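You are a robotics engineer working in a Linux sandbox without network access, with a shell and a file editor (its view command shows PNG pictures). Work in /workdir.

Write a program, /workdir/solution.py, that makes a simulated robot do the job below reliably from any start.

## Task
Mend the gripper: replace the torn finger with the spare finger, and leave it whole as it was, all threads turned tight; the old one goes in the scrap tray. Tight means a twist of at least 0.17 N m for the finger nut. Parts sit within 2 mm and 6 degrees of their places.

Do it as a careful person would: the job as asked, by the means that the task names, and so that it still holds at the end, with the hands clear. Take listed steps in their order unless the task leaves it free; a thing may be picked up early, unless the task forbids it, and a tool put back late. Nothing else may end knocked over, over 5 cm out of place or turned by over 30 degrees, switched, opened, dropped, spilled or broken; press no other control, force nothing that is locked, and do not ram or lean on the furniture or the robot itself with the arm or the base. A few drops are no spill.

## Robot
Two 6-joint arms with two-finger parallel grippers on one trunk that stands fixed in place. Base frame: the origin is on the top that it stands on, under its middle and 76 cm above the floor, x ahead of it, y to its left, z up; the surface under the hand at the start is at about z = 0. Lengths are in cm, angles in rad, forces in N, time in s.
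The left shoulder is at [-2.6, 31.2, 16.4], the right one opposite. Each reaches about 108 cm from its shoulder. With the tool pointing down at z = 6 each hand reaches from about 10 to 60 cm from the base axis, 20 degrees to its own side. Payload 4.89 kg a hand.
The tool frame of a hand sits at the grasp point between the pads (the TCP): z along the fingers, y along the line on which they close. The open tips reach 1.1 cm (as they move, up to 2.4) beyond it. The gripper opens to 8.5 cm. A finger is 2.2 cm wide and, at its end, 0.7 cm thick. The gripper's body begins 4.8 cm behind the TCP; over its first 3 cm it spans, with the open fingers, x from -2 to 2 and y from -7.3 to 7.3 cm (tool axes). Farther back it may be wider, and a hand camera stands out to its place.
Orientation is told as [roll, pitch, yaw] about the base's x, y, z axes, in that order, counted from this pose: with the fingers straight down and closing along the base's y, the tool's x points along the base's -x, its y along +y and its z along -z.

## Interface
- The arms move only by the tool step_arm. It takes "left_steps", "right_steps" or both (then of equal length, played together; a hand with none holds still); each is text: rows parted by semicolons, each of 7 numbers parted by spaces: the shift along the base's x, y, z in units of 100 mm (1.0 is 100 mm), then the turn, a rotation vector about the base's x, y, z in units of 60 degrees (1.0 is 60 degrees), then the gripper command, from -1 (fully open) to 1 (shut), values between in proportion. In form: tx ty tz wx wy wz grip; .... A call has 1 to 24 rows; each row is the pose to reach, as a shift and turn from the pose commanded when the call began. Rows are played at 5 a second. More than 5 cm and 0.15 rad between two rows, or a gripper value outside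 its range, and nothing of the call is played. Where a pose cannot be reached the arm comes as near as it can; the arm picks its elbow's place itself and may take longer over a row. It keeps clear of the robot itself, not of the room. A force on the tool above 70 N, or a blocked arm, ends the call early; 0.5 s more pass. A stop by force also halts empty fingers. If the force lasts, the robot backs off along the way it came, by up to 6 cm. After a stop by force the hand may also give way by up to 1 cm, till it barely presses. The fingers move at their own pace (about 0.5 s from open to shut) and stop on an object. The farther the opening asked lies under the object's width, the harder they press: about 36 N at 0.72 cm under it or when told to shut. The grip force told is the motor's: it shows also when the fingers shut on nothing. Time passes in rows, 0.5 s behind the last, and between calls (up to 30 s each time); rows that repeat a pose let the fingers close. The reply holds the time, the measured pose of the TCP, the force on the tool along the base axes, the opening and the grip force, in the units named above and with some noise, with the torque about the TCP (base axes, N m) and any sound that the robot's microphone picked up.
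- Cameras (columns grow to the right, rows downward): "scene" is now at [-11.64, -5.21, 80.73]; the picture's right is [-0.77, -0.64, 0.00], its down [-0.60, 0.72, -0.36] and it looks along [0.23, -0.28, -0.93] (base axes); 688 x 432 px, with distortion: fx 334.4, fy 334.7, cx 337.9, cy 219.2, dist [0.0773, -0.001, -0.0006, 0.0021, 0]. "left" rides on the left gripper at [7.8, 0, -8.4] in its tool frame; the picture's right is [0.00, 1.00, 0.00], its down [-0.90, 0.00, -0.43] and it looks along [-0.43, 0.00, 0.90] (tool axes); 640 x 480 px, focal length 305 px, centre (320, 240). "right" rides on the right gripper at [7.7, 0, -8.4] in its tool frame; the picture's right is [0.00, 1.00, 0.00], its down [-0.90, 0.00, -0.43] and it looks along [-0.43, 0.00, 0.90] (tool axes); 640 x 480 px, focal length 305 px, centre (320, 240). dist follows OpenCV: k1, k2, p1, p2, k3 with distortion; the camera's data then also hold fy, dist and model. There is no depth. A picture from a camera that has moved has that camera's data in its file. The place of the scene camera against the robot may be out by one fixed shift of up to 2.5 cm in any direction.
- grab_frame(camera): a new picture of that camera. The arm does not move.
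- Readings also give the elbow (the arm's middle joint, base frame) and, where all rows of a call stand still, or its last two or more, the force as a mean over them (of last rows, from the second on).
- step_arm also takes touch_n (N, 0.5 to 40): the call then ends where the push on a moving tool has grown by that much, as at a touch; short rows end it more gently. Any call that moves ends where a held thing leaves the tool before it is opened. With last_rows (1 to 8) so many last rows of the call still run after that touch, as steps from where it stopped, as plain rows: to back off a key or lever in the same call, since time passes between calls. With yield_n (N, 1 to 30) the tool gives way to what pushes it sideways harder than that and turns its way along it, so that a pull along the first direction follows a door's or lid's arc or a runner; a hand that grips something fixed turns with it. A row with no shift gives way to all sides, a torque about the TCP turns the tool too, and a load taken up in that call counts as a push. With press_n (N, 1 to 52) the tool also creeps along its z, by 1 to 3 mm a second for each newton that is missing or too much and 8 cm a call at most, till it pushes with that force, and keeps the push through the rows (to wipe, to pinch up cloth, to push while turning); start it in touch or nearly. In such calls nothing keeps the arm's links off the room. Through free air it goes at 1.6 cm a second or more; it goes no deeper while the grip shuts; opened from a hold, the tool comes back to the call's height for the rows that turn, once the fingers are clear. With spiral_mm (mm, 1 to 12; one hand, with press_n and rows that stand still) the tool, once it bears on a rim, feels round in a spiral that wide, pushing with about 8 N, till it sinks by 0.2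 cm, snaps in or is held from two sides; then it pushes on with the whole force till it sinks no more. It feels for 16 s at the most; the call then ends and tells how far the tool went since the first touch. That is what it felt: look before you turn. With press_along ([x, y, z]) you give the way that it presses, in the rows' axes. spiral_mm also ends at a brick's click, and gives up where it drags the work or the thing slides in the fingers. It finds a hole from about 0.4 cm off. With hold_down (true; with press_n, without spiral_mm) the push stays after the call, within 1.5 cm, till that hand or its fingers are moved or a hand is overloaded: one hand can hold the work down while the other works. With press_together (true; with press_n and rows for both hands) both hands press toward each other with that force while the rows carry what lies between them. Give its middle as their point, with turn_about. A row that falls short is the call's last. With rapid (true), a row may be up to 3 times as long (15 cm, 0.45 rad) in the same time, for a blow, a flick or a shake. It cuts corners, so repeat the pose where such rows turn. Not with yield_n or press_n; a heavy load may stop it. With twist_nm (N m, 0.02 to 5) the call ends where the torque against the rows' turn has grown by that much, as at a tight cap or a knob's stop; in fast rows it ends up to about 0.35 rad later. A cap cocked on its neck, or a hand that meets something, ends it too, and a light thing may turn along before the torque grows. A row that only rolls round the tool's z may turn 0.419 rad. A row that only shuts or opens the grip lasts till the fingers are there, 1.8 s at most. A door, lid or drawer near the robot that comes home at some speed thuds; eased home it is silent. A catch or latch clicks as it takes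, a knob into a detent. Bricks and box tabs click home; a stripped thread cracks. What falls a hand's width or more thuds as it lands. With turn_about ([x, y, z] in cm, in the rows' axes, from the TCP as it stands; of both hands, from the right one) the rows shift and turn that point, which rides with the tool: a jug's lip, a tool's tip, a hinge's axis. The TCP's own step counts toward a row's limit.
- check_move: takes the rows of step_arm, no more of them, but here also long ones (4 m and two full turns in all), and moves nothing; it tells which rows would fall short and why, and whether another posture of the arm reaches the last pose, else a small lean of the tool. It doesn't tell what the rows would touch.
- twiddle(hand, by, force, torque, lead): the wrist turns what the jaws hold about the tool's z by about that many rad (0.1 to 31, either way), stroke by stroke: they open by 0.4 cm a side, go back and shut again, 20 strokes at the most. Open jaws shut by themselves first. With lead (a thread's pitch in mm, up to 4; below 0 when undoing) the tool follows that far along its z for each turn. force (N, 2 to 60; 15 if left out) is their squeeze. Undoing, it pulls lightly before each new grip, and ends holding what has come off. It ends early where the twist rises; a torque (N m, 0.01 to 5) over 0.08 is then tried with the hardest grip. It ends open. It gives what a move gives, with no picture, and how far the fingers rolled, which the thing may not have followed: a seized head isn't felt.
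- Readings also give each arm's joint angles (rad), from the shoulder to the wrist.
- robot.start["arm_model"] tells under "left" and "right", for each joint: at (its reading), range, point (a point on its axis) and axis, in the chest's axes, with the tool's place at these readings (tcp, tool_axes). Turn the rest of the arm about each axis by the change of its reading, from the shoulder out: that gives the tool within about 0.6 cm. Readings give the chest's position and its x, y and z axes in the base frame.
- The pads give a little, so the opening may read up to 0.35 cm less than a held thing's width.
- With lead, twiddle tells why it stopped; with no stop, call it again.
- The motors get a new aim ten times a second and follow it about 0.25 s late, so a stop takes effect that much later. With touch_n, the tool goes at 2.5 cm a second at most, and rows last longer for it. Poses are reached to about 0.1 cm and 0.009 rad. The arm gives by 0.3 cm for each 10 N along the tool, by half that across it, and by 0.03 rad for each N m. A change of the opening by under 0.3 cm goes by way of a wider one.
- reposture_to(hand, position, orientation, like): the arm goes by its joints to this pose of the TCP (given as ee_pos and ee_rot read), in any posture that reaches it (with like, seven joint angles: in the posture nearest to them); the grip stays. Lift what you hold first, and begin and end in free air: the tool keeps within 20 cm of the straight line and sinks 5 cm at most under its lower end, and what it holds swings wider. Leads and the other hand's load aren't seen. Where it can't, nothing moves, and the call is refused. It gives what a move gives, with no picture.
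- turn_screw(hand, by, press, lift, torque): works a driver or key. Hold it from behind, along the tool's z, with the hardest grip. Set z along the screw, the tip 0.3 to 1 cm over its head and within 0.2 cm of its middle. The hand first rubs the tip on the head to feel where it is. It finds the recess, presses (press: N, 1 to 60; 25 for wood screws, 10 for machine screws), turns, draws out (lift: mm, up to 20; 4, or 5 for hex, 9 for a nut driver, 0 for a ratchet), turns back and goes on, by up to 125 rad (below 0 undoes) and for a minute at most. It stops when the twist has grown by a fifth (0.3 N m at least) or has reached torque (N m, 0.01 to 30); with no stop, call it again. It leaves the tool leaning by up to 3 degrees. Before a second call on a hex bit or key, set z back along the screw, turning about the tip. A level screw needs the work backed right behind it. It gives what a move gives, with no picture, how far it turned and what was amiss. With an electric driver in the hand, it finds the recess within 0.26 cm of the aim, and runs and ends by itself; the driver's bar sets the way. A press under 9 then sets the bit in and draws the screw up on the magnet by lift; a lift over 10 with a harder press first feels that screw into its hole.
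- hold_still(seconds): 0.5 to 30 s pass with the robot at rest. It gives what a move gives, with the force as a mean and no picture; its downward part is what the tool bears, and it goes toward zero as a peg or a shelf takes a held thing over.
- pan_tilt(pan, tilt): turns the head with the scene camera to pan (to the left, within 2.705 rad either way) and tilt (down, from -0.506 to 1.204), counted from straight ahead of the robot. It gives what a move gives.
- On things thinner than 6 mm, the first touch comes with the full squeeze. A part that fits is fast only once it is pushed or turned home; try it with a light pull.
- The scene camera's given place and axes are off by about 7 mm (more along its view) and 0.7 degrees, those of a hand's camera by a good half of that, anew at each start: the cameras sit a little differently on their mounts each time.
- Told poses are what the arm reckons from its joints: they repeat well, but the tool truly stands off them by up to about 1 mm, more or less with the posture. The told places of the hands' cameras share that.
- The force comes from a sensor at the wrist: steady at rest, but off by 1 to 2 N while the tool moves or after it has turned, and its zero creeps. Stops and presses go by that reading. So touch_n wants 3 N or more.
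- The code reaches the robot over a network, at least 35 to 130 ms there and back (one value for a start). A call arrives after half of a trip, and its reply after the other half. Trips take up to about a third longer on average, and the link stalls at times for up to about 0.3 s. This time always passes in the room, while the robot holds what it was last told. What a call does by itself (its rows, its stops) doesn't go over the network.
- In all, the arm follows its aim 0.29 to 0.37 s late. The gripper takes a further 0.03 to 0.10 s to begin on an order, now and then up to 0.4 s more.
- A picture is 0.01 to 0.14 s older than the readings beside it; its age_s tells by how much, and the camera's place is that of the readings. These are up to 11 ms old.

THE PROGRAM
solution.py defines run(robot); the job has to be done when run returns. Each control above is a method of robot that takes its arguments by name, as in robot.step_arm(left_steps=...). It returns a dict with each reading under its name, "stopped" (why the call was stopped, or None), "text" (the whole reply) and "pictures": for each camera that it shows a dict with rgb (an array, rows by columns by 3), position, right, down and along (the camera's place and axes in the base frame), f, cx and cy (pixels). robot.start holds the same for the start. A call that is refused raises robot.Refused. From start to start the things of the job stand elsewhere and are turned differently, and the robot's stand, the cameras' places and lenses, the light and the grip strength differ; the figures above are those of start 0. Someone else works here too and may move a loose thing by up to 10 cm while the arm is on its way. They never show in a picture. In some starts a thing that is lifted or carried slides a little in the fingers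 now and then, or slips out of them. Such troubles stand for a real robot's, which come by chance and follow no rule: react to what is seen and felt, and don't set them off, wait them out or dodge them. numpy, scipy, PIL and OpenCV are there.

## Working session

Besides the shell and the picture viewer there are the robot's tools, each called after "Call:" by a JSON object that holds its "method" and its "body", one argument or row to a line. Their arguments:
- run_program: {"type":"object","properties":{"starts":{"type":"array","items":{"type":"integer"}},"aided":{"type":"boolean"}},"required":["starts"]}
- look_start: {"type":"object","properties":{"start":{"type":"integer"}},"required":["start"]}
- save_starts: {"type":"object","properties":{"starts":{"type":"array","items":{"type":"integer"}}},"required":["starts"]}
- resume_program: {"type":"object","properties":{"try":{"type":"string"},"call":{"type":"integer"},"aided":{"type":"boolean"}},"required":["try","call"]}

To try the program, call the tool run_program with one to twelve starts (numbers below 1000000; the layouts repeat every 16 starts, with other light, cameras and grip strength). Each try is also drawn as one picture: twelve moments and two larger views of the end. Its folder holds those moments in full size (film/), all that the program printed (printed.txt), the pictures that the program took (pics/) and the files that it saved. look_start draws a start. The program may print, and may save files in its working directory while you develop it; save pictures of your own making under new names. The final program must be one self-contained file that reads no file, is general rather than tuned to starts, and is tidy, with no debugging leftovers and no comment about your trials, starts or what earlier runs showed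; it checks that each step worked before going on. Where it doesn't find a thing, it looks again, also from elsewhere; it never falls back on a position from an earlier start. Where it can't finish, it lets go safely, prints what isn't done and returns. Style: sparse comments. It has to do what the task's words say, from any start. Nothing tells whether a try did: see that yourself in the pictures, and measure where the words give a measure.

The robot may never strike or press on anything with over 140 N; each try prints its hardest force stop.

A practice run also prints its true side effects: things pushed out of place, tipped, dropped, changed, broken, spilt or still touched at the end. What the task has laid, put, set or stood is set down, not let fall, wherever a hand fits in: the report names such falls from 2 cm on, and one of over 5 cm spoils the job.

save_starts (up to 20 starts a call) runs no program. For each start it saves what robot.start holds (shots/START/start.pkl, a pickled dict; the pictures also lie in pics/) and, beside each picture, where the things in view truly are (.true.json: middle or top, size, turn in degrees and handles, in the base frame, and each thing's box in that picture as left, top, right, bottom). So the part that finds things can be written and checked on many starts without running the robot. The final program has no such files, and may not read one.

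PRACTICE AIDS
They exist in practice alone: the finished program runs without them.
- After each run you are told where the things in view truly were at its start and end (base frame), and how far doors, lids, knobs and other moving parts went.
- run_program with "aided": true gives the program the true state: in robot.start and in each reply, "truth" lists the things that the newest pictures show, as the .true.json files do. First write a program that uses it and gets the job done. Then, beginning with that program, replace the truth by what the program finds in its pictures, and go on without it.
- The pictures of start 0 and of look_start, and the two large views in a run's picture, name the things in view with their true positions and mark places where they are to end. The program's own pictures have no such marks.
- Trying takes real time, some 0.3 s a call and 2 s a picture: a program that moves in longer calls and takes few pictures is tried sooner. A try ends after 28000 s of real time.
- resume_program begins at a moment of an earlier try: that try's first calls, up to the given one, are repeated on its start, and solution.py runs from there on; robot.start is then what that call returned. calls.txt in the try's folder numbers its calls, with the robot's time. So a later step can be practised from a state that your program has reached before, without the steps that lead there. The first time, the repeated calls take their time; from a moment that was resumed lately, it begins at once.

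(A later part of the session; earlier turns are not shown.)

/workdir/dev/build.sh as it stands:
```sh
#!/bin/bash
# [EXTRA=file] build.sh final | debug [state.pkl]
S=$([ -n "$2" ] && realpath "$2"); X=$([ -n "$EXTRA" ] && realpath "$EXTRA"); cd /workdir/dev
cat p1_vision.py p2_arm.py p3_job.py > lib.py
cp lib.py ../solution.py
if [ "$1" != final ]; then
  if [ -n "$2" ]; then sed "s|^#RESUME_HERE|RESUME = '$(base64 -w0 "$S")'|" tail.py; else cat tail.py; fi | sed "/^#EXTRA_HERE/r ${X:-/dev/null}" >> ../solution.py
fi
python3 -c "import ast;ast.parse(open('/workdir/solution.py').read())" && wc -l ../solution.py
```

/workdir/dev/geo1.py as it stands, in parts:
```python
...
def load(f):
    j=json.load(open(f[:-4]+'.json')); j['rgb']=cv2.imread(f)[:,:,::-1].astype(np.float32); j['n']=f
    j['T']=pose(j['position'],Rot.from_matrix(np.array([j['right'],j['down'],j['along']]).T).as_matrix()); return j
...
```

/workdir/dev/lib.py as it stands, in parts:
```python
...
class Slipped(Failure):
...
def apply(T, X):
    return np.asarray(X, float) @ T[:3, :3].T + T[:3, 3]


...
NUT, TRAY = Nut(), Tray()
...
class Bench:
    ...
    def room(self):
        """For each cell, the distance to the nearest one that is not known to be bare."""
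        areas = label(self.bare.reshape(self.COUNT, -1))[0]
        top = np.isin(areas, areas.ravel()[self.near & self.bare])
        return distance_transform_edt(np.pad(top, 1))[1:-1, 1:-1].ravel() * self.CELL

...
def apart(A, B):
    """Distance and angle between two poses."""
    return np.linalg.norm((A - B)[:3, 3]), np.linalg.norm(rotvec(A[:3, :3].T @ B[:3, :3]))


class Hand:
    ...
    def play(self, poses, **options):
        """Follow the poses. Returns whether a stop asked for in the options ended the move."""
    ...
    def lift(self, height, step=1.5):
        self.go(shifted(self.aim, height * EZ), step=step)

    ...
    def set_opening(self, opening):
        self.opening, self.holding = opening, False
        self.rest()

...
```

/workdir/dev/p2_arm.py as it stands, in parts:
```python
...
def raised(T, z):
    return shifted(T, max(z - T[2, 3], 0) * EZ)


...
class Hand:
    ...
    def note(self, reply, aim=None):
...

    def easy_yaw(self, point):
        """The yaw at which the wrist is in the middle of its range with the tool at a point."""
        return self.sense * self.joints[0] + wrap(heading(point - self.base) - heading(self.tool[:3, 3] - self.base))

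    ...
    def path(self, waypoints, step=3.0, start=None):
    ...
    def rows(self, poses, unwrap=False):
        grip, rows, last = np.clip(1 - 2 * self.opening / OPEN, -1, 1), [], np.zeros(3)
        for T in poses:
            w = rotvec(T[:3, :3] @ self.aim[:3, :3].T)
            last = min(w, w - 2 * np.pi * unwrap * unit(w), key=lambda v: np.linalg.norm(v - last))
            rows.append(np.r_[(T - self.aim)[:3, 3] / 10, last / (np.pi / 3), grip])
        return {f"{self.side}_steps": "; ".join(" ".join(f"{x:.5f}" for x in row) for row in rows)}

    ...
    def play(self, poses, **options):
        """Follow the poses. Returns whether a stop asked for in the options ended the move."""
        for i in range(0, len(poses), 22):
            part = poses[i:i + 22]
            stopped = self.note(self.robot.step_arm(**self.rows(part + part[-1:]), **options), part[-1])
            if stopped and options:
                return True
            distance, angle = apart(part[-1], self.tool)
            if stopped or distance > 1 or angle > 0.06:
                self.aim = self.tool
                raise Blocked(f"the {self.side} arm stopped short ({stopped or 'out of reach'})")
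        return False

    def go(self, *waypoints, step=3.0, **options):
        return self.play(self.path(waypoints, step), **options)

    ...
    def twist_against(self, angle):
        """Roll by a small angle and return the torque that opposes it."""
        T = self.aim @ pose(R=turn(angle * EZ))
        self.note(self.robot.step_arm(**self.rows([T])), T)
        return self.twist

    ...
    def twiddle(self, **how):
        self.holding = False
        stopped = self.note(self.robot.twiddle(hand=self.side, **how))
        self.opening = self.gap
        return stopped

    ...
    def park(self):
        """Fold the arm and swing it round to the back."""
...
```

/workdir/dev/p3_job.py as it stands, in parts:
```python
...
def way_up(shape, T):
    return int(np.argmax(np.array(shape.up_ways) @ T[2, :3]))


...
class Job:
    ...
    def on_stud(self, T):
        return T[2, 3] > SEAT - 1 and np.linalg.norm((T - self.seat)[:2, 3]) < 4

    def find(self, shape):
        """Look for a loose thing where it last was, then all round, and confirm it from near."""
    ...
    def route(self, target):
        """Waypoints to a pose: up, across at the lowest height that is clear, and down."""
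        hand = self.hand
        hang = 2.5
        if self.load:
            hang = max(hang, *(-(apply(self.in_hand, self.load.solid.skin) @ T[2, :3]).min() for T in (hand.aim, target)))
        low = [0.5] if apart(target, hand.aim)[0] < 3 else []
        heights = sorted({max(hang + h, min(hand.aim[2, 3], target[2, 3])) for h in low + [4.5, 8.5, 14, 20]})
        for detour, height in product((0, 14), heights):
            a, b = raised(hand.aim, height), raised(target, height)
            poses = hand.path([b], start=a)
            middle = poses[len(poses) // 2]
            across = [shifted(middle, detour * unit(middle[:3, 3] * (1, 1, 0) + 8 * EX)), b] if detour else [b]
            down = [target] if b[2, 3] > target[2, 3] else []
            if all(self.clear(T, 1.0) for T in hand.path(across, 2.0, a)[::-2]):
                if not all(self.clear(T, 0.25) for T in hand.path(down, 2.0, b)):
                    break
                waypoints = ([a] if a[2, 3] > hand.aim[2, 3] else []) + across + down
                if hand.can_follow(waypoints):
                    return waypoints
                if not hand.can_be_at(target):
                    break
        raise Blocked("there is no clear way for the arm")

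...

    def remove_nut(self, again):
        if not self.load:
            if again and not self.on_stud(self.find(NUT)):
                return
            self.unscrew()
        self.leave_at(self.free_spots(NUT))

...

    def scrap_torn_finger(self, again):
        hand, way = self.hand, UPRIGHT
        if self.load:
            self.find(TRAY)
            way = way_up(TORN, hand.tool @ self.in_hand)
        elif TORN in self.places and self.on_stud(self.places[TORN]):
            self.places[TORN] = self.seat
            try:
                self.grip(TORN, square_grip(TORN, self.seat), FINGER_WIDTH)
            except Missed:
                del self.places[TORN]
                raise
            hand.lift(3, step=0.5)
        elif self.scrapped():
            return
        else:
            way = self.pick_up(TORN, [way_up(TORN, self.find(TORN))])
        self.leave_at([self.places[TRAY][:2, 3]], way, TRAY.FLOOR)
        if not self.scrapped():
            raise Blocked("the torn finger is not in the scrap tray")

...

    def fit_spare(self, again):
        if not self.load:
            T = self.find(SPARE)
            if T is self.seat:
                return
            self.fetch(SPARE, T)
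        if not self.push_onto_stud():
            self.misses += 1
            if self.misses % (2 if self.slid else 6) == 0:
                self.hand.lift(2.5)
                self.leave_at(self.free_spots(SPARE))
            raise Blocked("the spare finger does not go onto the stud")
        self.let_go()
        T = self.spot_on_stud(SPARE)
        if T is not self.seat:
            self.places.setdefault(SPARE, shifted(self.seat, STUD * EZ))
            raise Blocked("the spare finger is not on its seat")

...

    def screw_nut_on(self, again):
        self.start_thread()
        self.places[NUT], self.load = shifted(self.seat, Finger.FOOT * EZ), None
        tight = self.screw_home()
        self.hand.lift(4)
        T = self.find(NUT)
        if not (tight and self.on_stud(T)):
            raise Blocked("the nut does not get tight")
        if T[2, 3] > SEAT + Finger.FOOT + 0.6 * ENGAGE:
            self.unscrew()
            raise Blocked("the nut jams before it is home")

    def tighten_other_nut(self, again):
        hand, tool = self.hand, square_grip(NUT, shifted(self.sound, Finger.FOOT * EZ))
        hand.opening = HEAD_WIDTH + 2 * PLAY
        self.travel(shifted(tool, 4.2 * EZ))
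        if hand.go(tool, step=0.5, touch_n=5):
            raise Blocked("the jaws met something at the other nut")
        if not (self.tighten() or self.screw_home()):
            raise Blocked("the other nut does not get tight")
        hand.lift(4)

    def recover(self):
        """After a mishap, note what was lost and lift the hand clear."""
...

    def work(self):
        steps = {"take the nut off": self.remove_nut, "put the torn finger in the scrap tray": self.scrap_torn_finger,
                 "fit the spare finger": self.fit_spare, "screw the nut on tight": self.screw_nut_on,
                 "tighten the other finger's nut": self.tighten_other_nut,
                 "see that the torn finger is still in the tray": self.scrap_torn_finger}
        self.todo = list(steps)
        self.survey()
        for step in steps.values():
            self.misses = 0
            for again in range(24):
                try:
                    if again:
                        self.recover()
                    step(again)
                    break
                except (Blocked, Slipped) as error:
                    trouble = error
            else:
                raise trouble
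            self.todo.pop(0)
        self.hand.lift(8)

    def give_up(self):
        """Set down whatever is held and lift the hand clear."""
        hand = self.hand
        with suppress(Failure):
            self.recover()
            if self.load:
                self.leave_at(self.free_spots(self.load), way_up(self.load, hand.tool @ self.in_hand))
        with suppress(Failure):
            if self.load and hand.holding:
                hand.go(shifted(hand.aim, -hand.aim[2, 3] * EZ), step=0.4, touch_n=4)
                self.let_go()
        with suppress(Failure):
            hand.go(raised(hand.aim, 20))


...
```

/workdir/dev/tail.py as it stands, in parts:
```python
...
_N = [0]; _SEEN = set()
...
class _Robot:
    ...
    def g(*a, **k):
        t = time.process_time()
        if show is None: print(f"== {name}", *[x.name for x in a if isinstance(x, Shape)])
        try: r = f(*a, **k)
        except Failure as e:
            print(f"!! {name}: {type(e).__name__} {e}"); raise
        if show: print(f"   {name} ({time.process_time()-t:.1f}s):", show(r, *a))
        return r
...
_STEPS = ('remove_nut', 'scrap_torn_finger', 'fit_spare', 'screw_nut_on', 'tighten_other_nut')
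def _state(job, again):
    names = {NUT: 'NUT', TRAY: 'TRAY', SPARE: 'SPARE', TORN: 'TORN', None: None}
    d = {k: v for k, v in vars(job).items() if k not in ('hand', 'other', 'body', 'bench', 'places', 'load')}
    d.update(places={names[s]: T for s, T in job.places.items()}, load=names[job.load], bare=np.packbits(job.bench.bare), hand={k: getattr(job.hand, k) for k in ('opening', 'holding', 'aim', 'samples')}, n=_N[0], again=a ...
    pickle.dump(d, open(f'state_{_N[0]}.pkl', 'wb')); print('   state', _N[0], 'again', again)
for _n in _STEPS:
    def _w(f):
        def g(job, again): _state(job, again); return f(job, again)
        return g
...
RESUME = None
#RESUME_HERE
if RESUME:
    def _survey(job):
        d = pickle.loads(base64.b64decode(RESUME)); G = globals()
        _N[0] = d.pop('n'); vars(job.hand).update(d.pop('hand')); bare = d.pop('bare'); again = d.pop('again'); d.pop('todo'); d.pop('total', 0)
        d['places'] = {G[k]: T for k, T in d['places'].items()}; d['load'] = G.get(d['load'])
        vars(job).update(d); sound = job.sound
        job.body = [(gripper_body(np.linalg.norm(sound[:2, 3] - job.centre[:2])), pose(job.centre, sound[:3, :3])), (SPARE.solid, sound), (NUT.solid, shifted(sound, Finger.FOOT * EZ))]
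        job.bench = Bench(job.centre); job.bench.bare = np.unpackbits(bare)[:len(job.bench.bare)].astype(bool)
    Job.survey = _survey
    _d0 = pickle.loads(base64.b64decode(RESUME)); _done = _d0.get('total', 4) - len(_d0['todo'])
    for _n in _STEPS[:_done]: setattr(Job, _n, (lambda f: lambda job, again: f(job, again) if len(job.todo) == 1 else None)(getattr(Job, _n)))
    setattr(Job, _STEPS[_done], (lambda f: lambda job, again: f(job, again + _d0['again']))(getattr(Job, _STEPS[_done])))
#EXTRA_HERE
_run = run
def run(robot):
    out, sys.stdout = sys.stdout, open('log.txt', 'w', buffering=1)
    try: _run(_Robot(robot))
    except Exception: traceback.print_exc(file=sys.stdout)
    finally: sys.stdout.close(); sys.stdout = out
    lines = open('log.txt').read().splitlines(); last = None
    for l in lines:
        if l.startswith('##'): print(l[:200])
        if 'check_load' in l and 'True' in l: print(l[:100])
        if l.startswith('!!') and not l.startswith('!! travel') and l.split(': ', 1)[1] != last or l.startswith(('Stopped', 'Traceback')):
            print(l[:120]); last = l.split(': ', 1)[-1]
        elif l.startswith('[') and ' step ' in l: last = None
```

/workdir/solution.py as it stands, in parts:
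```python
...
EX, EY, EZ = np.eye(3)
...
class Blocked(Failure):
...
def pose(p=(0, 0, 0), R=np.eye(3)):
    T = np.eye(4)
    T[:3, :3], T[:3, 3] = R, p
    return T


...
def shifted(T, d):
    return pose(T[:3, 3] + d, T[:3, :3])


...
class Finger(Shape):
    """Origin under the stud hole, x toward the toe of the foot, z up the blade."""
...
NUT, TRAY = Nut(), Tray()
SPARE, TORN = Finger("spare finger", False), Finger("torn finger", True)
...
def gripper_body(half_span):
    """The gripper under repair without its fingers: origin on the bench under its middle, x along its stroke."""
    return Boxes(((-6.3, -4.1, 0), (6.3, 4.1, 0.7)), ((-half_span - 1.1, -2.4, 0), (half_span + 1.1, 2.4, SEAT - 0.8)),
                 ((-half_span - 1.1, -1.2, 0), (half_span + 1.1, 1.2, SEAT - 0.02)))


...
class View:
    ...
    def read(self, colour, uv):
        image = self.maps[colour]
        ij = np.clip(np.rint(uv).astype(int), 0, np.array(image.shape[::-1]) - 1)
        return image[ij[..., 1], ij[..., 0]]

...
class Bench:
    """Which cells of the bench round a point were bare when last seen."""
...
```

```bash
cd /workdir; python3 - <<'E'
p='dev/p2_arm.py'; s=open(p).read()
s=s.replace('''    def easy_yaw(self, point):''','''    def send(self, control, aim=None, **arguments):
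        """Call a control of the robot; returns why it was stopped, if it was."""
        try:
            return self.note(control(**arguments), aim)
        except self.robot.Refused as refusal:
            raise Blocked(f"the robot refused a move ({refusal})") from refusal

    def easy_yaw(self, point):''')
s=s.replace("stopped = self.note(self.robot.step_arm(**self.rows(part + part[-1:]), **options), part[-1])","stopped = self.send(self.robot.step_arm, part[-1], **self.rows(part + part[-1:]), **options)")
s=s.replace("self.note(self.robot.step_arm(**self.rows([T])), T)","self.send(self.robot.step_arm, T, **self.rows([T]))")
s=s.replace("stopped = self.note(self.robot.twiddle(hand=self.side, **how))","stopped = self.send(self.robot.twiddle, hand=self.side, **how)")
open(p,'w').write(s)
p='dev/p3_job.py'; s=open(p).read()
for n in ('remove_nut','scrap_torn_finger','fit_spare','screw_nut_on','tighten_other_nut'):
    s=s.replace(f"def {n}(self, again):",f"def {n}(self):")
s=s.replace("if again and not self.on_stud(self.find(NUT)):","if not self.on_stud(self.find(NUT)):")
s=s.replace('''        hand = self.hand
        self.other.park()
        stands''','''        hand = self.hand
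        self.bench, self.body, self.places, self.offset = None, [], {}, np.eye(4)
        stands''')
a=s.index('    def work(self):'); b=s.index('    def give_up(self):')
s=s[:a]+'''    def insist(self, step):
        """Repeat a step until it works: often after small mishaps, twice more when a search has failed."""
        self.misses, patience = 0, 24
        while True:
            try:
                if patience < 24:
                    self.recover()
                return step()
            except Failure as failure:
                patience -= 1 if isinstance(failure, (Blocked, Slipped)) else 8
                if patience <= 0:
                    raise

    def work(self):
        steps = {"move the right arm out of the way": self.other.park,
                 "find the parts": self.survey,
                 "take the nut off": self.remove_nut,
                 "put the torn finger in the scrap tray": self.scrap_torn_finger,
                 "fit the spare finger": self.fit_spare,
                 "screw its nut on tight": self.screw_nut_on,
                 "tighten the other finger's nut": self.tighten_other_nut,
                 "see that the torn finger is still in the tray": self.scrap_torn_finger}
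        self.todo = list(steps)
        for step in steps.values():
            self.insist(step)
            self.todo.pop(0)
        self.hand.go(raised(self.hand.aim, 23))

'''+s[b:]
open(p,'w').write(s)
p='dev/tail.py'; s=open(p).read()
s=s.replace("def g(job, again): _state(job, again); return f(job, again)","def g(job): _state(job); return f(job)").replace("def _state(job, again):","def _state(job):").replace("n=_N[0], again=again, total=6)","n=_N[0])").replace("print('   state', _N[0], 'again', again)","print('   state', _N[0])")
a=s.index("if RESUME:"); b=s.index("#EXTRA_HERE")
s=s[:a]+'''if RESUME:
    def _work(job):
        d = pickle.loads(base64.b64decode(RESUME)); G = globals()
        _N[0] = d.pop('n'); vars(job.hand).update(d.pop('hand')); bare = d.pop('bare')
        d['places'] = {G[k]: T for k, T in d['places'].items()}; d['load'] = G.get(d['load'])
        vars(job).update(d); sound = job.sound
        job.body = [(gripper_body(np.linalg.norm(sound[:2, 3] - job.centre[:2])), pose(job.centre, sound[:3, :3])), (SPARE.solid, sound), (NUT.solid, shifted(sound, Finger.FOOT * EZ))]
        job.bench = Bench(job.centre); job.bench.bare = np.unpackbits(bare)[:len(job.bench.bare)].astype(bool)
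        for n in (_STEPS + ('scrap_torn_finger',))[-len(job.todo):]:
            job.insist(getattr(job, n)); job.todo.pop(0)
        job.hand.go(raised(job.hand.aim, 23))
    Job.work = _work
'''+s[b:]
open(p,'w').write(s)
E
dev/build.sh debug; grep -n "def park" -A14 dev/p2_arm.py; python3 - <<'E'
import sys; sys.path.insert(0,'/workdir')
import importlib.util as u
sp=u.spec_from_file_location('s','/workdir/solution.py'); m=u.module_from_spec(sp); sp.loader.exec_module(m); print('ok')
E
```

```text
1582 ../solution.py
156:    def park(self):
157-        """Fold the arm and swing it round to the back."""
158-        height, radius, wrist_offset, back = 50, 24, 13.3, 2.4
159-        self.go(raised(self.aim, height))
160-        out = (self.aim[:3, 3] - self.base) * (1, 1, 0)
161-        plane = heading(out) - np.arcsin(wrist_offset / np.linalg.norm(out))
162-        inward = turn(plane * EZ) @ (np.sqrt(radius ** 2 - wrist_offset ** 2), wrist_offset, self.aim[2, 3])
163-        folded = pose(self.base + inward, self.aim[:3, :3])
164-        self.go(folded, step=4.0)
165-        self.play([turned(folded, turn(a * EZ), self.base) for a in np.arange(0.13, back - self.joints[0], 0.13)])
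ok
```

```bash
cd /workdir; python3 - <<'E'
p='dev/p3_job.py'; s=open(p).read()
s=s.replace('''        steps = {"move the right arm out of the way": self.other.park,
                 "find the parts": self.survey,''','''        steps = {"find the parts": self.survey,''')
s=s.replace('''        self.todo = list(steps)
''','''        self.todo = list(steps)
        # Every move is checked against the other arm, so parking it only makes more room.
        with suppress(Blocked):
            self.other.park()
''')
s=s.replace('''        if not self.load:
            hand.lift(4.2)
        elif hand.go(shifted(hand.aim, 2.5 * EZ), step=0.5, touch_n=12):''','''        if hand.aim[2, 3] > 17:
            return
        if not self.load:
            hand.lift(4.2)
        elif hand.go(shifted(hand.aim, 2.5 * EZ), step=0.5, touch_n=12):''')
open(p,'w').write(s)
E
cat > dev/extra_drop.py <<'E'
_RNG = []; _DROPS = {}
_travel0 = Job.travel
def _travel(job, target):
    hand = job.hand
    if not _RNG: _RNG.append(np.random.default_rng(int(np.asarray(hand.robot.start['pictures']['left']['rgb'], float).sum()) % 2 ** 31))
    key = (job.load and job.load.name, len(job.todo))
    if job.load and hand.holding and key not in _DROPS and apart(target, hand.aim)[0] > 5:
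        _DROPS[key] = 1
        if _RNG[0].random() < 0.65:
            poses = hand.path(job.route(target)); i = int(len(poses) * _RNG[0].uniform(0.25, 1.0)); poses = poses[:i + 1]
            if len(poses) > 20: hand.play(poses[:-15]); poses = poses[-15:]
            rows = hand.rows(poses + poses[-1:] * 2)['left_steps'].split('; ')
            k = max(len(poses) - 2, 0)
            rows = rows[:k] + [r.rsplit(' ', 1)[0] + ' 0.0' for r in rows[k:]]
            hand.holding = False
            hand.note(hand.robot.step_arm(left_steps='; '.join(rows)), poses[-1]); hand.set_opening(0)
            print('## drop', key[0], (hand.tool @ job.in_hand)[:3, 3].round(1))
            raise Slipped('test drop')
    return _travel0(job, target)
Job.travel = _travel
_find0 = Job.find
def _find(job, shape):
    T = _find0(job, shape)
    if shape is not TRAY and not job.on_stud(T): print('## found', shape.name, apply(T, shape.middle).round(1), way_up(shape, T))
    return T
Job.find = _find
E
sed -i "s/if 'check_load' in l and 'True' in l: print(l\[:100\])/pass/; s/if l.startswith('!!') and not l.startswith('!! travel')/if l.startswith('!!') and 'test drop' not in l and not l.startswith('!! travel')/" dev/tail.py
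sed -i "s/print('##', r, \*\[f\"{100\*x:.0f}\" for x in _TW\])/print('##', r, len(_TW) - 4, *[f\"{100*(x - np.mean(_TW[:4])):.0f}\" for x in _TW[4:][-3:]])/" dev/tail.py; grep -n "_TW" dev/tail.py; EXTRA=dev/extra_drop.py dev/build.sh debug
```

```text
59:_tw = Hand.twist_against; _TW = []
60:def _twist(h, a): _TW.append(_tw(h, a)); return _TW[-1]
64:    _TW.clear(); r = _ti(j); print('##', r, len(_TW) - 4, *[f"{100*(x - np.mean(_TW[:4])):.0f}" for x in _TW[4:][-3:]]); return r
1612 ../solution.py
```

Call:
{"method": "run_program", "body": {
  "starts": [200,201,202,203,204,205,206,207],
  "aided": true
}}

```text
start 200: the program ran to its end; ended at 800 s after 391 calls; force stops 0; side effects: none; picture: runs/022_start200/film.png
truly, at the start (base frame, cm): gripper finger middle [14.0, -7.0, 9.0], turned 90.0 degrees; spare finger middle [12.1, -22.9, 2.4], turned 177.0 degrees; finger nut middle [14.0, -4.9, 9.0], turned -90.0 degrees; finger nut middle [14.0, -17.1, 9.0], turned -90.0 degrees; torn finger middle [14.0, -15.1, 9.0], turned -90.0 degrees; scrap top [12.8, 7.5, 0.4], turned -90.0 degrees; yellow jar lid middle [51.2, 0.6, 8.5], turned -90.0 degrees; washer jar middle [51.2, 0.6, 4.8], turned -90.0 degrees; pen pot middle [55.0, -17.0, 4.9], turned -90.0 degrees; aa battery middle [45.0, -14.8, 0.7], turned 0.0 degrees; steel washer middle [51.1, 0.5, 1.5], turned -30.0 degrees; coupler pack middle [58.3, -5.4, 2.0], turned -124.0 degrees; parts bag middle [65.6, -9.9, 5.6]; aa battery middle [44.6, -18.2, 0.7], turned 5.0 degrees; flux remover bottle trigger middle [29.0, -50.9, 18.0], turned to -0.0 degrees (shut 0.0, open 20.0); aa battery middle [44.2, -21.2, 0.7], turned 10.0 degrees
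truly, at the end (base frame, cm): gripper finger middle [14.0, -7.0, 9.0], turned 90.0 degrees; spare finger middle [14.0, -15.1, 9.0], turned -90.0 degrees; finger nut middle [14.0, -4.9, 9.0], turned -109.0 degrees; finger nut middle [14.0, -17.1, 9.0], turned 133.0 degrees; torn finger middle [12.9, 7.4, 2.8], turned -89.0 degrees; scrap top [12.8, 7.5, 0.4], turned -90.0 degrees; scrap tray middle [12.8, 7.5, 1.4], turned -90.0 degrees; eraser middle [25.0, -2.0, 0.6], turned -110.0 degrees; marker pen middle [26.0, -15.0, 0.9], turned -78.0 degrees; small screwdriver middle [36.3, 10.6, 0.7], turned -53.0 degrees; yellow jar lid middle [51.2, 0.6, 8.5], turned -90.0 degrees; washer jar middle [51.2, 0.6, 4.8], turned -90.0 degrees; aa battery middle [45.0, -14.8, 0.7], turned 0.0 degrees; sponge middle [27.5, -31.9, 1.6]; steel washer middle [51.1, 0.5, 1.5], turned -30.0 degrees
truly, parts that move: flux remover bottle trigger turns from 0 (shut) to 20 (open) degrees: -0 at the start, -0 to -0 on the way, -0 at the end; preheater dial turns from 0 (shut) to 180 (open) degrees: 0 at the start, 0 to 0 on the way, 0 at the end
## drop nut [  4.  -17.    4.5]
## found nut [  7.1 -17.1   1.7] 0
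## found spare finger [ 12.  -22.9   2.4] 0
## drop spare finger [ 10.  -22.7   4.5]
## found spare finger [ 12.  -22.9   2.4] 0
## found spare finger [ 17.4 -28.5   2.5] 0
!! hover: Slipped the part slipped out of the fingers
## found spare finger [ 20.2 -26.6   0.9] 1
## found spare finger [ -0.5 -17.    2.4] 0
!! hover: Slipped the part slipped out of the fingers
## found spare finger [ -1.  -16.4   2.4] 0
!! set_down: Slipped the part slipped out of the fingers
## found spare finger [ -0.4 -12.1   0.9] 1
## found spare finger [ 14.  -24.1   0.9] 1
!! set_down: Slipped the part slipped out of the fingers
## found spare finger [ 13.9 -24.1   1. ] 1
!! set_down: Blocked the left arm stopped short (stopped in row 9 (left hand): the arm was blocked (forearm on something
!! fetch: Blocked there is no place to leave the spare finger
!! hover: Blocked the spare finger keeps sliding in the jaws
## found spare finger [ 17.9 -33.    2.4] 0
## found nut [  7.2 -17.    1.7] 0
!! start_thread: Blocked the nut does not take the thread
## True 2 28 23
## True 11 21 16 24

start 201: the program ran to its end; ended at 481 s after 212 calls; force stops 0; side effects: gr torn was dropped, not set down; picture: runs/022_start201/film.png
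truly, at the start (base frame, cm): gripper finger middle [14.0, -6.9, 9.0], turned 90.0 degrees; spare finger middle [10.6, -23.4, 2.4], turned 171.0 degrees; finger nut middle [14.0, -4.9, 9.0], turned -90.0 degrees; finger nut middle [14.0, -17.1, 9.0], turned -90.0 degrees; torn finger middle [14.0, -15.1, 9.0], turned -90.0 degrees; scrap top [12.8, 7.5, 0.4], turned -90.0 degrees; flux remover bottle middle [28.0, -48.0, 11.2], turned 110.0 degrees; yellow jar lid middle [51.2, 0.6, 8.5], turned -90.0 degrees; preheater dial middle [47.3, -45.5, 2.7], turned to 0.0 degrees (shut 0.0, open 180.0); circuit board middle [39.0, -40.0, 0.7], turned -94.0 degrees; washer jar middle [51.2, 0.6, 4.8], turned -90.0 degrees; pen pot middle [55.0, -17.0, 4.9], turned -90.0 degrees; parts bag middle [65.6, -9.8, 5.6]; steel washer middle [51.1, 0.5, 1.5], turned -30.0 degrees; aa battery middle [45.0, -14.8, 0.7], turned 0.0 degrees; coupler pack middle [58.3, -5.4, 2.0], turned -124.0 degrees
truly, at the end (base frame, cm): gripper finger middle [14.0, -6.9, 9.0], turned 90.0 degrees; spare finger middle [7.7, -24.5, 0.9], turned -61.0 degrees; finger nut middle [14.0, -4.9, 9.0], turned -90.0 degrees; finger nut middle [19.5, -23.4, 1.6], turned 92.0 degrees; torn finger middle [17.4, 6.6, 0.9], turned -174.0 degrees; scrap top [12.9, 8.2, 0.4], turned -89.0 degrees; marker pen middle [26.0, -15.0, 0.9], turned -78.0 degrees; eraser middle [25.0, -2.0, 0.6], turned -110.0 degrees; sponge middle [27.0, -32.0, 1.6]; scrap tray middle [12.9, 8.2, 1.4], turned -89.0 degrees; circuit board middle [39.0, -29.0, 0.7], turned -84.0 degrees; sticky note pad middle [41.0, 6.1, 0.9], turned -70.0 degrees; flux remover bottle middle [28.0, -48.0, 11.2], turned 110.0 degrees; small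 screwdriver middle [36.3, 10.6, 0.7], turned -53.0 degrees; yellow jar lid middle [51.2, 0.6, 8.5], turned -90.0 degrees; yellow sticky flag middle [32.4, 18.2, 0.0], turned 138.0 degrees
truly, parts that move: preheater dial turns from 0 (shut) to 180 (open) degrees: 0 at the start, 0 to 0 on the way, 0 at the end
## drop torn finger [13.4 -2.9 14. ]
## found spare finger [ 10.6 -23.4   2.5] 0
## drop spare finger [ 11.1 -20.2   9.3]
## found spare finger [ 10.1 -25.1   0.9] 1
## found spare finger [  4.  -16.9   0.9] 1
!! set_down: Blocked there is no clear way for the arm
!! fetch: Blocked there is no place to leave the spare finger
!! hover: Blocked there is no place to leave the spare finger
!! hover: Blocked there is no place to leave the spare finger
!! hover: Blocked there is no place to leave the spare finger
!! hover: Blocked there is no place to leave the spare finger
!! hover: Blocked there is no place to leave the spare finger
!! hover: Blocked there is no place to leave the spare finger
!! hover: Blocked there is no place to leave the spare finger
!! hover: Blocked there is no place to leave the spare finger
!! hover: Blocked there is no place to leave the spare finger
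!! hover: Blocked there is no place to leave the spare finger
!! hover: Blocked there is no place to leave the spare finger
!! hover: Blocked there is no place to leave the spare finger
!! hover: Blocked there is no place to leave the spare finger
!! hover: Blocked there is no place to leave the spare finger
!! hover: Blocked there is no place to leave the spare finger
!! hover: Blocked there is no place to leave the spare finger
!! hover: Blocked there is no place to leave the spare finger
!! hover: Blocked there is no place to leave the spare finger
!! hover: Blocked there is no place to leave the spare finger
!! hover: Blocked there is no place to leave the spare finger
!! hover: Blocked there is no place to leave the spare finger
!! hover: Blocked there is no place to leave the spare finger
Stopped: there is no place to leave the spare finger. Not done: fit the spare finger, screw its nut on tight, tighten th

start 202: the program ran to its end; ended at 357 s after 145 calls; force stops 0; side effects: none; picture: runs/022_start202/film.png
truly, at the start (base frame, cm): gripper finger middle [14.0, -7.0, 9.0], turned 90.0 degrees; spare finger middle [13.1, -25.3, 2.4], turned -167.0 degrees; finger nut middle [14.0, -4.9, 9.0], turned -90.0 degrees; finger nut middle [14.0, -17.1, 9.0], turned -90.0 degrees; torn finger middle [14.0, -15.1, 9.0], turned -90.0 degrees; scrap top [12.8, 7.5, 0.4], turned -90.0 degrees; yellow jar lid middle [51.2, 0.6, 8.5], turned -90.0 degrees; washer jar middle [51.2, 0.6, 4.8], turned -90.0 degrees; aa battery middle [45.0, -14.8, 0.7], turned 0.0 degrees; sticky note pad middle [41.0, 6.1, 0.9], turned -70.0 degrees; steel washer middle [51.1, 0.5, 1.5], turned -30.0 degrees; aa battery middle [44.6, -18.2, 0.7],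 turned 5.0 degrees; preheater dial middle [47.3, -45.5, 2.7], turned to 0.0 degrees (shut 0.0, open 180.0); eraser middle [25.0, -2.0, 0.6], turned -110.0 degrees; pen pot middle [55.0, -17.0, 4.9], turned -90.0 degrees; marker pen middle [26.0, -15.0, 0.9], turned -78.0 degrees
truly, at the end (base frame, cm): gripper finger middle [14.0, -7.0, 9.0], turned 90.0 degrees; spare finger middle [8.5, -23.5, 2.4], turned -90.0 degrees; finger nut middle [14.0, -4.9, 9.0], turned -90.0 degrees; finger nut middle [4.0, -17.0, 1.6], turned 68.0 degrees; torn finger middle [12.8, 7.5, 2.8], turned -90.0 degrees; scrap top [12.8, 7.5, 0.4], turned -90.0 degrees; marker pen middle [26.0, -15.0, 0.9], turned -78.0 degrees; sponge middle [27.0, -32.0, 1.6]; scrap tray middle [12.8, 7.5, 1.4], turned -90.0 degrees; flux remover bottle middle [28.0, -48.0, 11.2], turned 110.0 degrees; flux remover bottle trigger middle [29.0, -50.9, 18.0], turned to -0.0 degrees (shut 0.0, open 20.0); circuit board middle [39.0, -29.0, 0.7], turned -84.0 degrees; aa battery middle [44.2, -21.2, 0.7], turned 10.0 degrees; aa battery middle [44.6, -18.2, 0.7], turned 5.0 degrees; circuit board middle [39.0, -40.0, 0.7], turned -94.0 degrees; aa battery middle [45.0, -14.8, 0.7], turned 0.0 degrees
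truly, parts that move: preheater dial turns from 0 (shut) to 180 (open) degrees: 0 at the start, 0 to 0 on the way, 0 at the end; flux remover bottle trigger turns from 0 (shut) to 20 (open) degrees: -0 at the start, -0 to -0 on the way, -0 at the end
## found spare finger [ 13.1 -25.4   2.4] 0
## drop spare finger [ 12.1 -21.8   9.2]
## found spare finger [ 17.2 -25.8   0.9] 2
!! set_down: Blocked there is no clear way for the arm
!! fetch: Blocked there is no place to leave the spare finger
!! hover: Blocked there is no clear way for the arm
!! hover: Blocked there is no clear way for the arm
!! hover: Blocked there is no clear way for the arm
Stopped: there is no clear way for the arm. Not done: fit the spare finger, screw its nut on tight, tighten the other fi

start 203: the program ran to its end; ended at 682 s after 283 calls; force stops 0; side effects: gr torn was dropped, not set down; picture: runs/022_start203/film.png
truly, at the start (base frame, cm): gripper finger middle [14.0, -11.9, 9.0], turned 90.0 degrees; spare finger middle [7.8, -23.3, 2.4], turned -90.0 degrees; finger nut middle [14.0, -9.9, 9.0], turned -90.0 degrees; finger nut middle [14.0, -22.1, 9.0], turned -90.0 degrees; torn finger middle [14.0, -20.1, 9.0], turned -90.0 degrees; scrap top [12.8, 2.5, 0.4], turned -90.0 degrees; flux remover bottle trigger middle [29.0, -55.9, 18.0], turned to -0.0 degrees (shut 0.0, open 20.0); yellow jar lid middle [51.2, -4.4, 8.5], turned -90.0 degrees; flux remover bottle middle [28.0, -53.0, 11.2], turned 110.0 degrees; washer jar middle [51.2, -4.4, 4.8], turned -90.0 degrees; steel washer middle [51.1, -4.5, 1.5], turned -30.0 degrees; sticky note pad middle [41.0, 1.1, 0.9], turned -70.0 degrees; coupler pack middle [58.3, -10.4, 2.0], turned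 -124.0 degrees; yellow pencil middle [46.4, 2.4, 0.4], turned -92.0 degrees; parts bag middle [65.6, -14.8, 5.6]; pen pot middle [55.0, -22.0, 4.9], turned -90.0 degrees
truly, at the end (base frame, cm): gripper finger middle [14.0, -11.9, 9.0], turned 90.0 degrees; spare finger middle [14.0, -20.0, 9.0], turned -90.0 degrees; finger nut middle [14.0, -9.9, 9.0], turned -109.0 degrees; finger nut middle [14.0, -22.1, 9.0], turned -21.0 degrees; torn finger middle [12.8, 2.7, 2.8], turned -90.0 degrees; scrap top [12.8, 2.5, 0.4], turned -90.0 degrees; scrap tray middle [12.8, 2.5, 1.4], turned -90.0 degrees; eraser middle [25.0, -7.0, 0.6], turned -110.0 degrees; marker pen middle [26.0, -20.0, 0.9], turned -78.0 degrees; small screwdriver middle [36.3, 5.6, 0.7], turned -53.0 degrees; yellow jar lid middle [51.2, -4.4, 8.5], turned -90.0 degrees; aa battery middle [45.0, -19.8, 0.7], turned 0.0 degrees; sponge middle [27.0, -37.0, 1.6]
truly, parts that move: flux remover bottle trigger turns from 0 (shut) to 20 (open) degrees: -0 at the start, -0 to -0 on the way, -0 at the end
!! set_down: Blocked the left arm stopped short (out of reach)
## drop torn finger [12.8  0.4  9. ]
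## found spare finger [  7.8 -23.3   2.4] 0
## drop spare finger [  5.  -18.5   4.5]
## found spare finger [  3.7 -19.9   0.9] 1
## found spare finger [  7.5 -28.1   0.9] 1
!! set_down: Blocked there is no clear way for the arm
## found spare finger [  4.2 -10.5   2.4] 0
## found nut [ 17.9 -29.1   1.6] 0
## drop nut [ 15.3 -24.5   9.3]
## found nut [ 17.8 -28.9   1.7] 0
## True 4 20 21 26
## True 12 13 21 21

start 204: the program ran to its end; ended at 674 s after 250 calls; force stops 0; side effects: gr torn was dropped, not set down; picture: runs/022_start204/film.png
truly, at the start (base frame, cm): gripper finger middle [14.0, -7.0, 9.0], turned 90.0 degrees; spare finger middle [-1.3, -14.4, 2.4], turned 158.0 degrees; finger nut middle [14.0, -4.9, 9.0], turned -90.0 degrees; finger nut middle [14.0, -17.1, 9.0], turned -90.0 degrees; torn finger middle [14.0, -15.1, 9.0], turned -90.0 degrees; scrap top [12.8, 7.5, 0.4], turned -90.0 degrees; yellow jar lid middle [51.2, 0.6, 8.5], turned -90.0 degrees; washer jar middle [51.2, 0.6, 4.8], turned -90.0 degrees; preheater dial middle [47.3, -45.5, 2.7], turned to 0.0 degrees (shut 0.0, open 180.0); pen pot middle [55.0, -17.0, 4.9], turned -90.0 degrees; flux remover bottle middle [28.0, -48.0, 11.2], turned 110.0 degrees; aa battery middle [45.0, -14.8, 0.7], turned 0.0 degrees; parts bag middle [65.6, -9.9, 5.6]; steel washer middle [51.1, 0.5, 1.5], turned -30.0 degrees; coupler pack middle [58.3, -5.4, 2.0], turned -124.0 degrees; aa battery middle [44.6, -18.2, 0.7], turned 5.0 degrees
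truly, at the end (base frame, cm): gripper finger middle [14.0, -7.0, 9.0], turned 90.0 degrees; spare finger middle [14.0, -15.1, 9.0], turned -90.0 degrees; finger nut middle [14.0, -4.9, 9.0], turned -114.0 degrees; finger nut middle [14.0, -17.1, 9.0], turned 68.0 degrees; torn finger middle [12.6, 7.8, 2.8], turned -91.0 degrees; scrap top [12.8, 7.5, 0.4], turned -90.0 degrees; scrap tray middle [12.8, 7.5, 1.4], turned -90.0 degrees; eraser middle [25.0, -2.0, 0.6], turned -110.0 degrees; marker pen middle [26.0, -15.0, 0.9], turned -78.0 degrees; small screwdriver middle [36.3, 10.6, 0.7], turned -53.0 degrees; sticky note pad middle [41.0, 6.1, 0.9], turned -70.0 degrees; yellow pencil middle [46.4, 7.4, 0.4], turned -92.0 degrees; yellow jar lid middle [51.2, 0.6, 8.5], turned -90.0 degrees; washer jar middle [51.2, 0.6, 4.8], turned -90.0 degrees; aa battery middle [45.0, -14.8, 0.7], turned 0.0 degrees; sponge middle [27.0, -32.0, 1.6]
truly, parts that move: preheater dial turns from 0 (shut) to 180 (open) degrees: 0 at the start, 0 to 0 on the way, 0 at the end
## drop torn finger [12.6  5.5  6.5]
## found spare finger [ -1.3 -14.5   2.5] 0
## drop spare finger [ -1.2 -15.8   4.5]
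## found spare finger [ -1.7 -13.9   2.5] 0
## found spare finger [  7.5 -23.5   2.4] 0
!! fit_spare: Blocked the spare finger does not go onto the stud
!! fit_spare: Blocked the spare finger does not go onto the stud
## found spare finger [  5.4 -22.2   2.4] 0
## found nut [ 14.  -24.    1.6] 0
## True 3 28 18 22
## True 15 22 18 28

start 205: the program ran to its end; ended at 421 s after 112 calls; force stops 0; side effects: none; picture: runs/022_start205/film.png
truly, at the start (base frame, cm): gripper finger middle [14.0, -6.9, 9.0], turned 90.0 degrees; spare finger middle [5.6, -9.0, 2.4], turned 153.0 degrees; finger nut middle [14.0, -4.9, 9.0], turned -90.0 degrees; finger nut middle [14.0, -17.1, 9.0], turned -90.0 degrees; torn finger middle [14.0, -15.1, 9.0], turned -90.0 degrees; scrap top [13.9, 3.2, 0.4], turned -96.0 degrees; yellow jar lid middle [51.2, 0.6, 8.5], turned -90.0 degrees; flux remover bottle middle [28.0, -48.0, 11.2], turned 110.0 degrees; washer jar middle [51.2, 0.6, 4.8], turned -90.0 degrees; preheater dial middle [47.3, -45.5, 2.7], turned to 0.0 degrees (shut 0.0, open 180.0); sticky note pad middle [41.0, 6.1, 0.9], turned -70.0 degrees; steel washer middle [51.1, 0.5, 1.5], turned -30.0 degrees; aa battery middle [45.0, -14.8, 0.7], turned 0.0 degrees; yellow pencil middle [46.4, 7.4, 0.4], turned -92.0 degrees; eraser middle [25.0, -2.0, 0.6], turned -110.0 degrees; driver bit middle [42.9, 10.2, 0.3], turned -88.0 degrees
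truly, at the end (base frame, cm): gripper finger middle [14.0, -6.9, 9.0], turned 90.0 degrees; spare finger middle [8.2, -14.5, 3.5], turned 152.0 degrees; finger nut middle [14.0, -4.9, 9.0], turned -90.0 degrees; finger nut middle [14.0, -24.1, 1.6], turned 90.0 degrees; torn finger middle [13.9, 3.1, 2.8], turned -90.0 degrees; scrap tray middle [13.9, 3.2, 1.4], turned -96.0 degrees; eraser middle [25.0, -2.0, 0.6], turned -110.0 degrees; flux remover bottle middle [28.0, -48.0, 11.2], turned 110.0 degrees; circuit board middle [39.0, -29.0, 0.7], turned -84.0 degrees; aa battery middle [44.6, -18.2, 0.7], turned 5.0 degrees; aa battery middle [44.3, -21.2, 0.7], turned 10.0 degrees; aa battery middle [45.0, -14.8, 0.7], turned 0.0 degrees; flux remover bottle trigger middle [29.0, -50.9, 18.0], turned to -0.0 degrees (shut 0.0, open 20.0); sticky note pad middle [41.0, 6.1, 0.9], turned -70.0 degrees
truly, parts that move: preheater dial turns from 0 (shut) to 180 (open) degrees: 0 at the start, 0 to 0 on the way, 0 at the end; flux remover bottle trigger turns from 0 (shut) to 20 (open) degrees: -0 at the start, -0 to -0 on the way, -0 at the end
## found spare finger [ 5.6 -9.1  2.4] 0
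## drop spare finger [  5.2 -19.4   4.5]
## found spare finger [  9.3 -15.1   2.4] 0
!! nudge: Failure the spare finger lies out of reach
## found spare finger [  9.4 -15.1   2.4] 0
!! nudge: Failure the spare finger lies out of reach
## found spare finger [  9.4 -15.1   2.4] 0
!! nudge: Failure the spare finger lies out of reach
Stopped: the spare finger lies out of reach. Not done: fit the spare finger, screw its nut on tight, tighten the other f

start 206: the program ran to its end; ended at 415 s after 105 calls; force stops 0; side effects: gr torn was dropped, not set down; picture: runs/022_start206/film.png
truly, at the start (base frame, cm): gripper finger middle [14.0, -7.0, 9.0], turned 90.0 degrees; spare finger middle [0.6, -27.0, 2.4], turned 78.0 degrees; finger nut middle [14.0, -4.9, 9.0], turned -90.0 degrees; finger nut middle [14.0, -17.1, 9.0], turned -90.0 degrees; torn finger middle [14.0, -15.1, 9.0], turned -90.0 degrees; scrap top [12.8, 7.5, 0.4], turned -90.0 degrees; flux remover bottle middle [28.0, -48.0, 11.2], turned 110.0 degrees; yellow jar lid middle [51.2, 0.6, 8.5], turned -90.0 degrees; preheater dial middle [47.3, -45.5, 2.7], turned to 0.0 degrees (shut 0.0, open 180.0); circuit board middle [39.0, -40.0, 0.7], turned -94.0 degrees; washer jar middle [51.2, 0.6, 4.8], turned -90.0 degrees; sticky note pad middle [41.0, 6.1, 0.9], turned -70.0 degrees; steel washer middle [51.1, 0.5, 1.5], turned -30.0 degrees; aa battery middle [45.0, -14.8, 0.7], turned 0.0 degrees; eraser middle [25.0, -2.0, 0.6], turned -110.0 degrees; aa battery middle [44.6, -18.2, 0.7], turned 5.0 degrees
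truly, at the end (base frame, cm): gripper finger middle [14.0, -7.0, 9.0], turned 90.0 degrees; spare finger middle [13.4, -23.4, 0.9], turned -23.0 degrees; finger nut middle [14.0, -4.9, 9.0], turned -90.0 degrees; finger nut middle [13.9, -24.0, 1.6], turned -168.0 degrees; torn finger middle [12.8, 6.9, 2.8], turned -88.0 degrees; scrap top [12.8, 7.5, 0.4], turned -90.0 degrees; marker pen middle [26.0, -15.0, 0.9], turned -78.0 degrees; sponge middle [27.0, -32.0, 1.6]; eraser middle [25.0, -2.0, 0.6], turned -110.0 degrees; flux remover bottle middle [28.0, -48.0, 11.2], turned 110.0 degrees; circuit board middle [39.0, -29.0, 0.7], turned -84.0 degrees; scrap tray middle [12.8, 7.5, 1.4], turned -90.0 degrees; aa battery middle [44.2, -21.2, 0.7], turned 10.0 degrees; aa battery middle [44.6, -18.2, 0.7], turned 5.0 degrees; aa battery middle [45.0, -14.8, 0.7], turned 0.0 degrees; sticky note pad middle [41.0, 6.1, 0.9], turned -70.0 degrees
truly, parts that move: preheater dial turns from 0 (shut) to 180 (open) degrees: 0 at the start, 0 to 0 on the way, 0 at the end
## drop nut [ 14.  -20.5   8. ]
## drop torn finger [12.7  5.6  3.9]
## found spare finger [  0.5 -27.    2.4] 0
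## drop spare finger [  6.  -20.1   8.1]
## found spare finger [ 13.3 -23.3   0.9] 2
!! nudge: Failure the spare finger lies out of reach
## found spare finger [ 13.2 -23.3   0.9] 2
!! nudge: Failure the spare finger lies out of reach
## found spare finger [ 13.3 -23.3   0.9] 2
!! nudge: Failure the spare finger lies out of reach
Stopped: the spare finger lies out of reach. Not done: fit the spare finger, screw its nut on tight, tighten the other f

start 207: the program ran to its end; ended at 914 s after 346 calls; force stops 0; side effects: gr torn was dropped, not set down; picture: runs/022_start207/film.png
truly, at the start (base frame, cm): gripper finger middle [14.0, -6.9, 9.0], turned 90.0 degrees; spare finger middle [0.0, -19.9, 2.4], turned 150.0 degrees; finger nut middle [14.0, -4.9, 9.0], turned -90.0 degrees; finger nut middle [14.0, -17.1, 9.0], turned -90.0 degrees; torn finger middle [14.0, -15.1, 9.0], turned -90.0 degrees; scrap top [12.8, 7.5, 0.4], turned -90.0 degrees; yellow jar lid middle [51.2, 0.6, 8.5], turned -90.0 degrees; flux remover bottle middle [28.0, -48.0, 11.2], turned 110.0 degrees; washer jar middle [51.2, 0.6, 4.8], turned -90.0 degrees; preheater dial middle [47.3, -45.5, 2.7], turned to 0.0 degrees (shut 0.0, open 180.0); sticky note pad middle [41.0, 6.1, 0.9], turned -70.0 degrees; steel washer middle [51.1, 0.5, 1.5], turned -30.0 degrees; aa battery middle [45.0, -14.8, 0.7], turned 0.0 degrees; yellow pencil middle [46.4, 7.4, 0.4], turned -92.0 degrees; eraser middle [25.0, -2.0, 0.6], turned -110.0 degrees; circuit board middle [39.0, -40.0, 0.7], turned -94.0 degrees
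truly, at the end (base frame, cm): gripper finger middle [14.0, -6.9, 9.0], turned 90.0 degrees; spare finger middle [14.0, -15.1, 9.0], turned -90.0 degrees; finger nut middle [14.0, -4.9, 9.0], turned -107.0 degrees; finger nut middle [14.0, -17.1, 9.0], turned -96.0 degrees; torn finger middle [13.1, 13.4, 0.9], turned 87.0 degrees; scrap top [12.8, 7.8, 0.4], turned -90.0 degrees; scrap tray middle [12.8, 7.8, 1.4], turned -90.0 degrees; eraser middle [25.0, -2.0, 0.6], turned -110.0 degrees; yellow sticky flag middle [32.4, 18.2, 0.0], turned 138.0 degrees; small screwdriver middle [36.3, 10.6, 0.7], turned -53.0 degrees; sticky note pad middle [41.0, 6.1, 0.9], turned -70.0 degrees; marker pen middle [26.0, -15.0, 0.9], turned -78.0 degrees; yellow pencil middle [46.4, 7.4, 0.4], turned -92.0 degrees; yellow jar lid middle [51.2, 0.6, 8.5], turned -90.0 degrees; black board middle [38.4, 42.4, 0.9], turned -92.0 degrees
truly, parts that move: preheater dial turns from 0 (shut) to 180 (open) degrees: 0 at the start, 0 to 0 on the way, 0 at the end; charger minus contact slides from 0 (shut) to 2 (open) mm: -0 at the start, -0 to -0 on the way, -0 at the end; charger plus contact slides from 0 (shut) to 2 (open) mm: -0 at the start, -0 to -0 on the way, -0 at the end
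## drop torn finger [12.7  5.5 14. ]
## found torn finger [13.2 13.6  0.8] 4
!! nudge: Failure the torn finger lies out of reach
## found spare finger [  0.  -19.9   2.4] 0
## found nut [ 11.3 -23.8   1. ] 1
## drop nut [  5.3 -18.7   8.8]
## found nut [ -1.  -30.1   1. ] 1
## found nut [ 15.  -24.5   1. ] 1
## found nut [  4.  -17.    1.6] 0
## True 2 37 37
## True 10 18 21 22
## found torn finger [13.2 13.6  0.7] 4
!! nudge: Failure the torn finger lies out of reach
## found torn finger [13.2 13.5  0.7] 4
!! nudge: Failure the torn finger lies out of reach
## found torn finger [13.1 13.6  0.7] 4
!! nudge: Failure the torn finger lies out of reach
Stopped: the torn finger lies out of reach. Not done: see that the torn finger is still in the tray.
```

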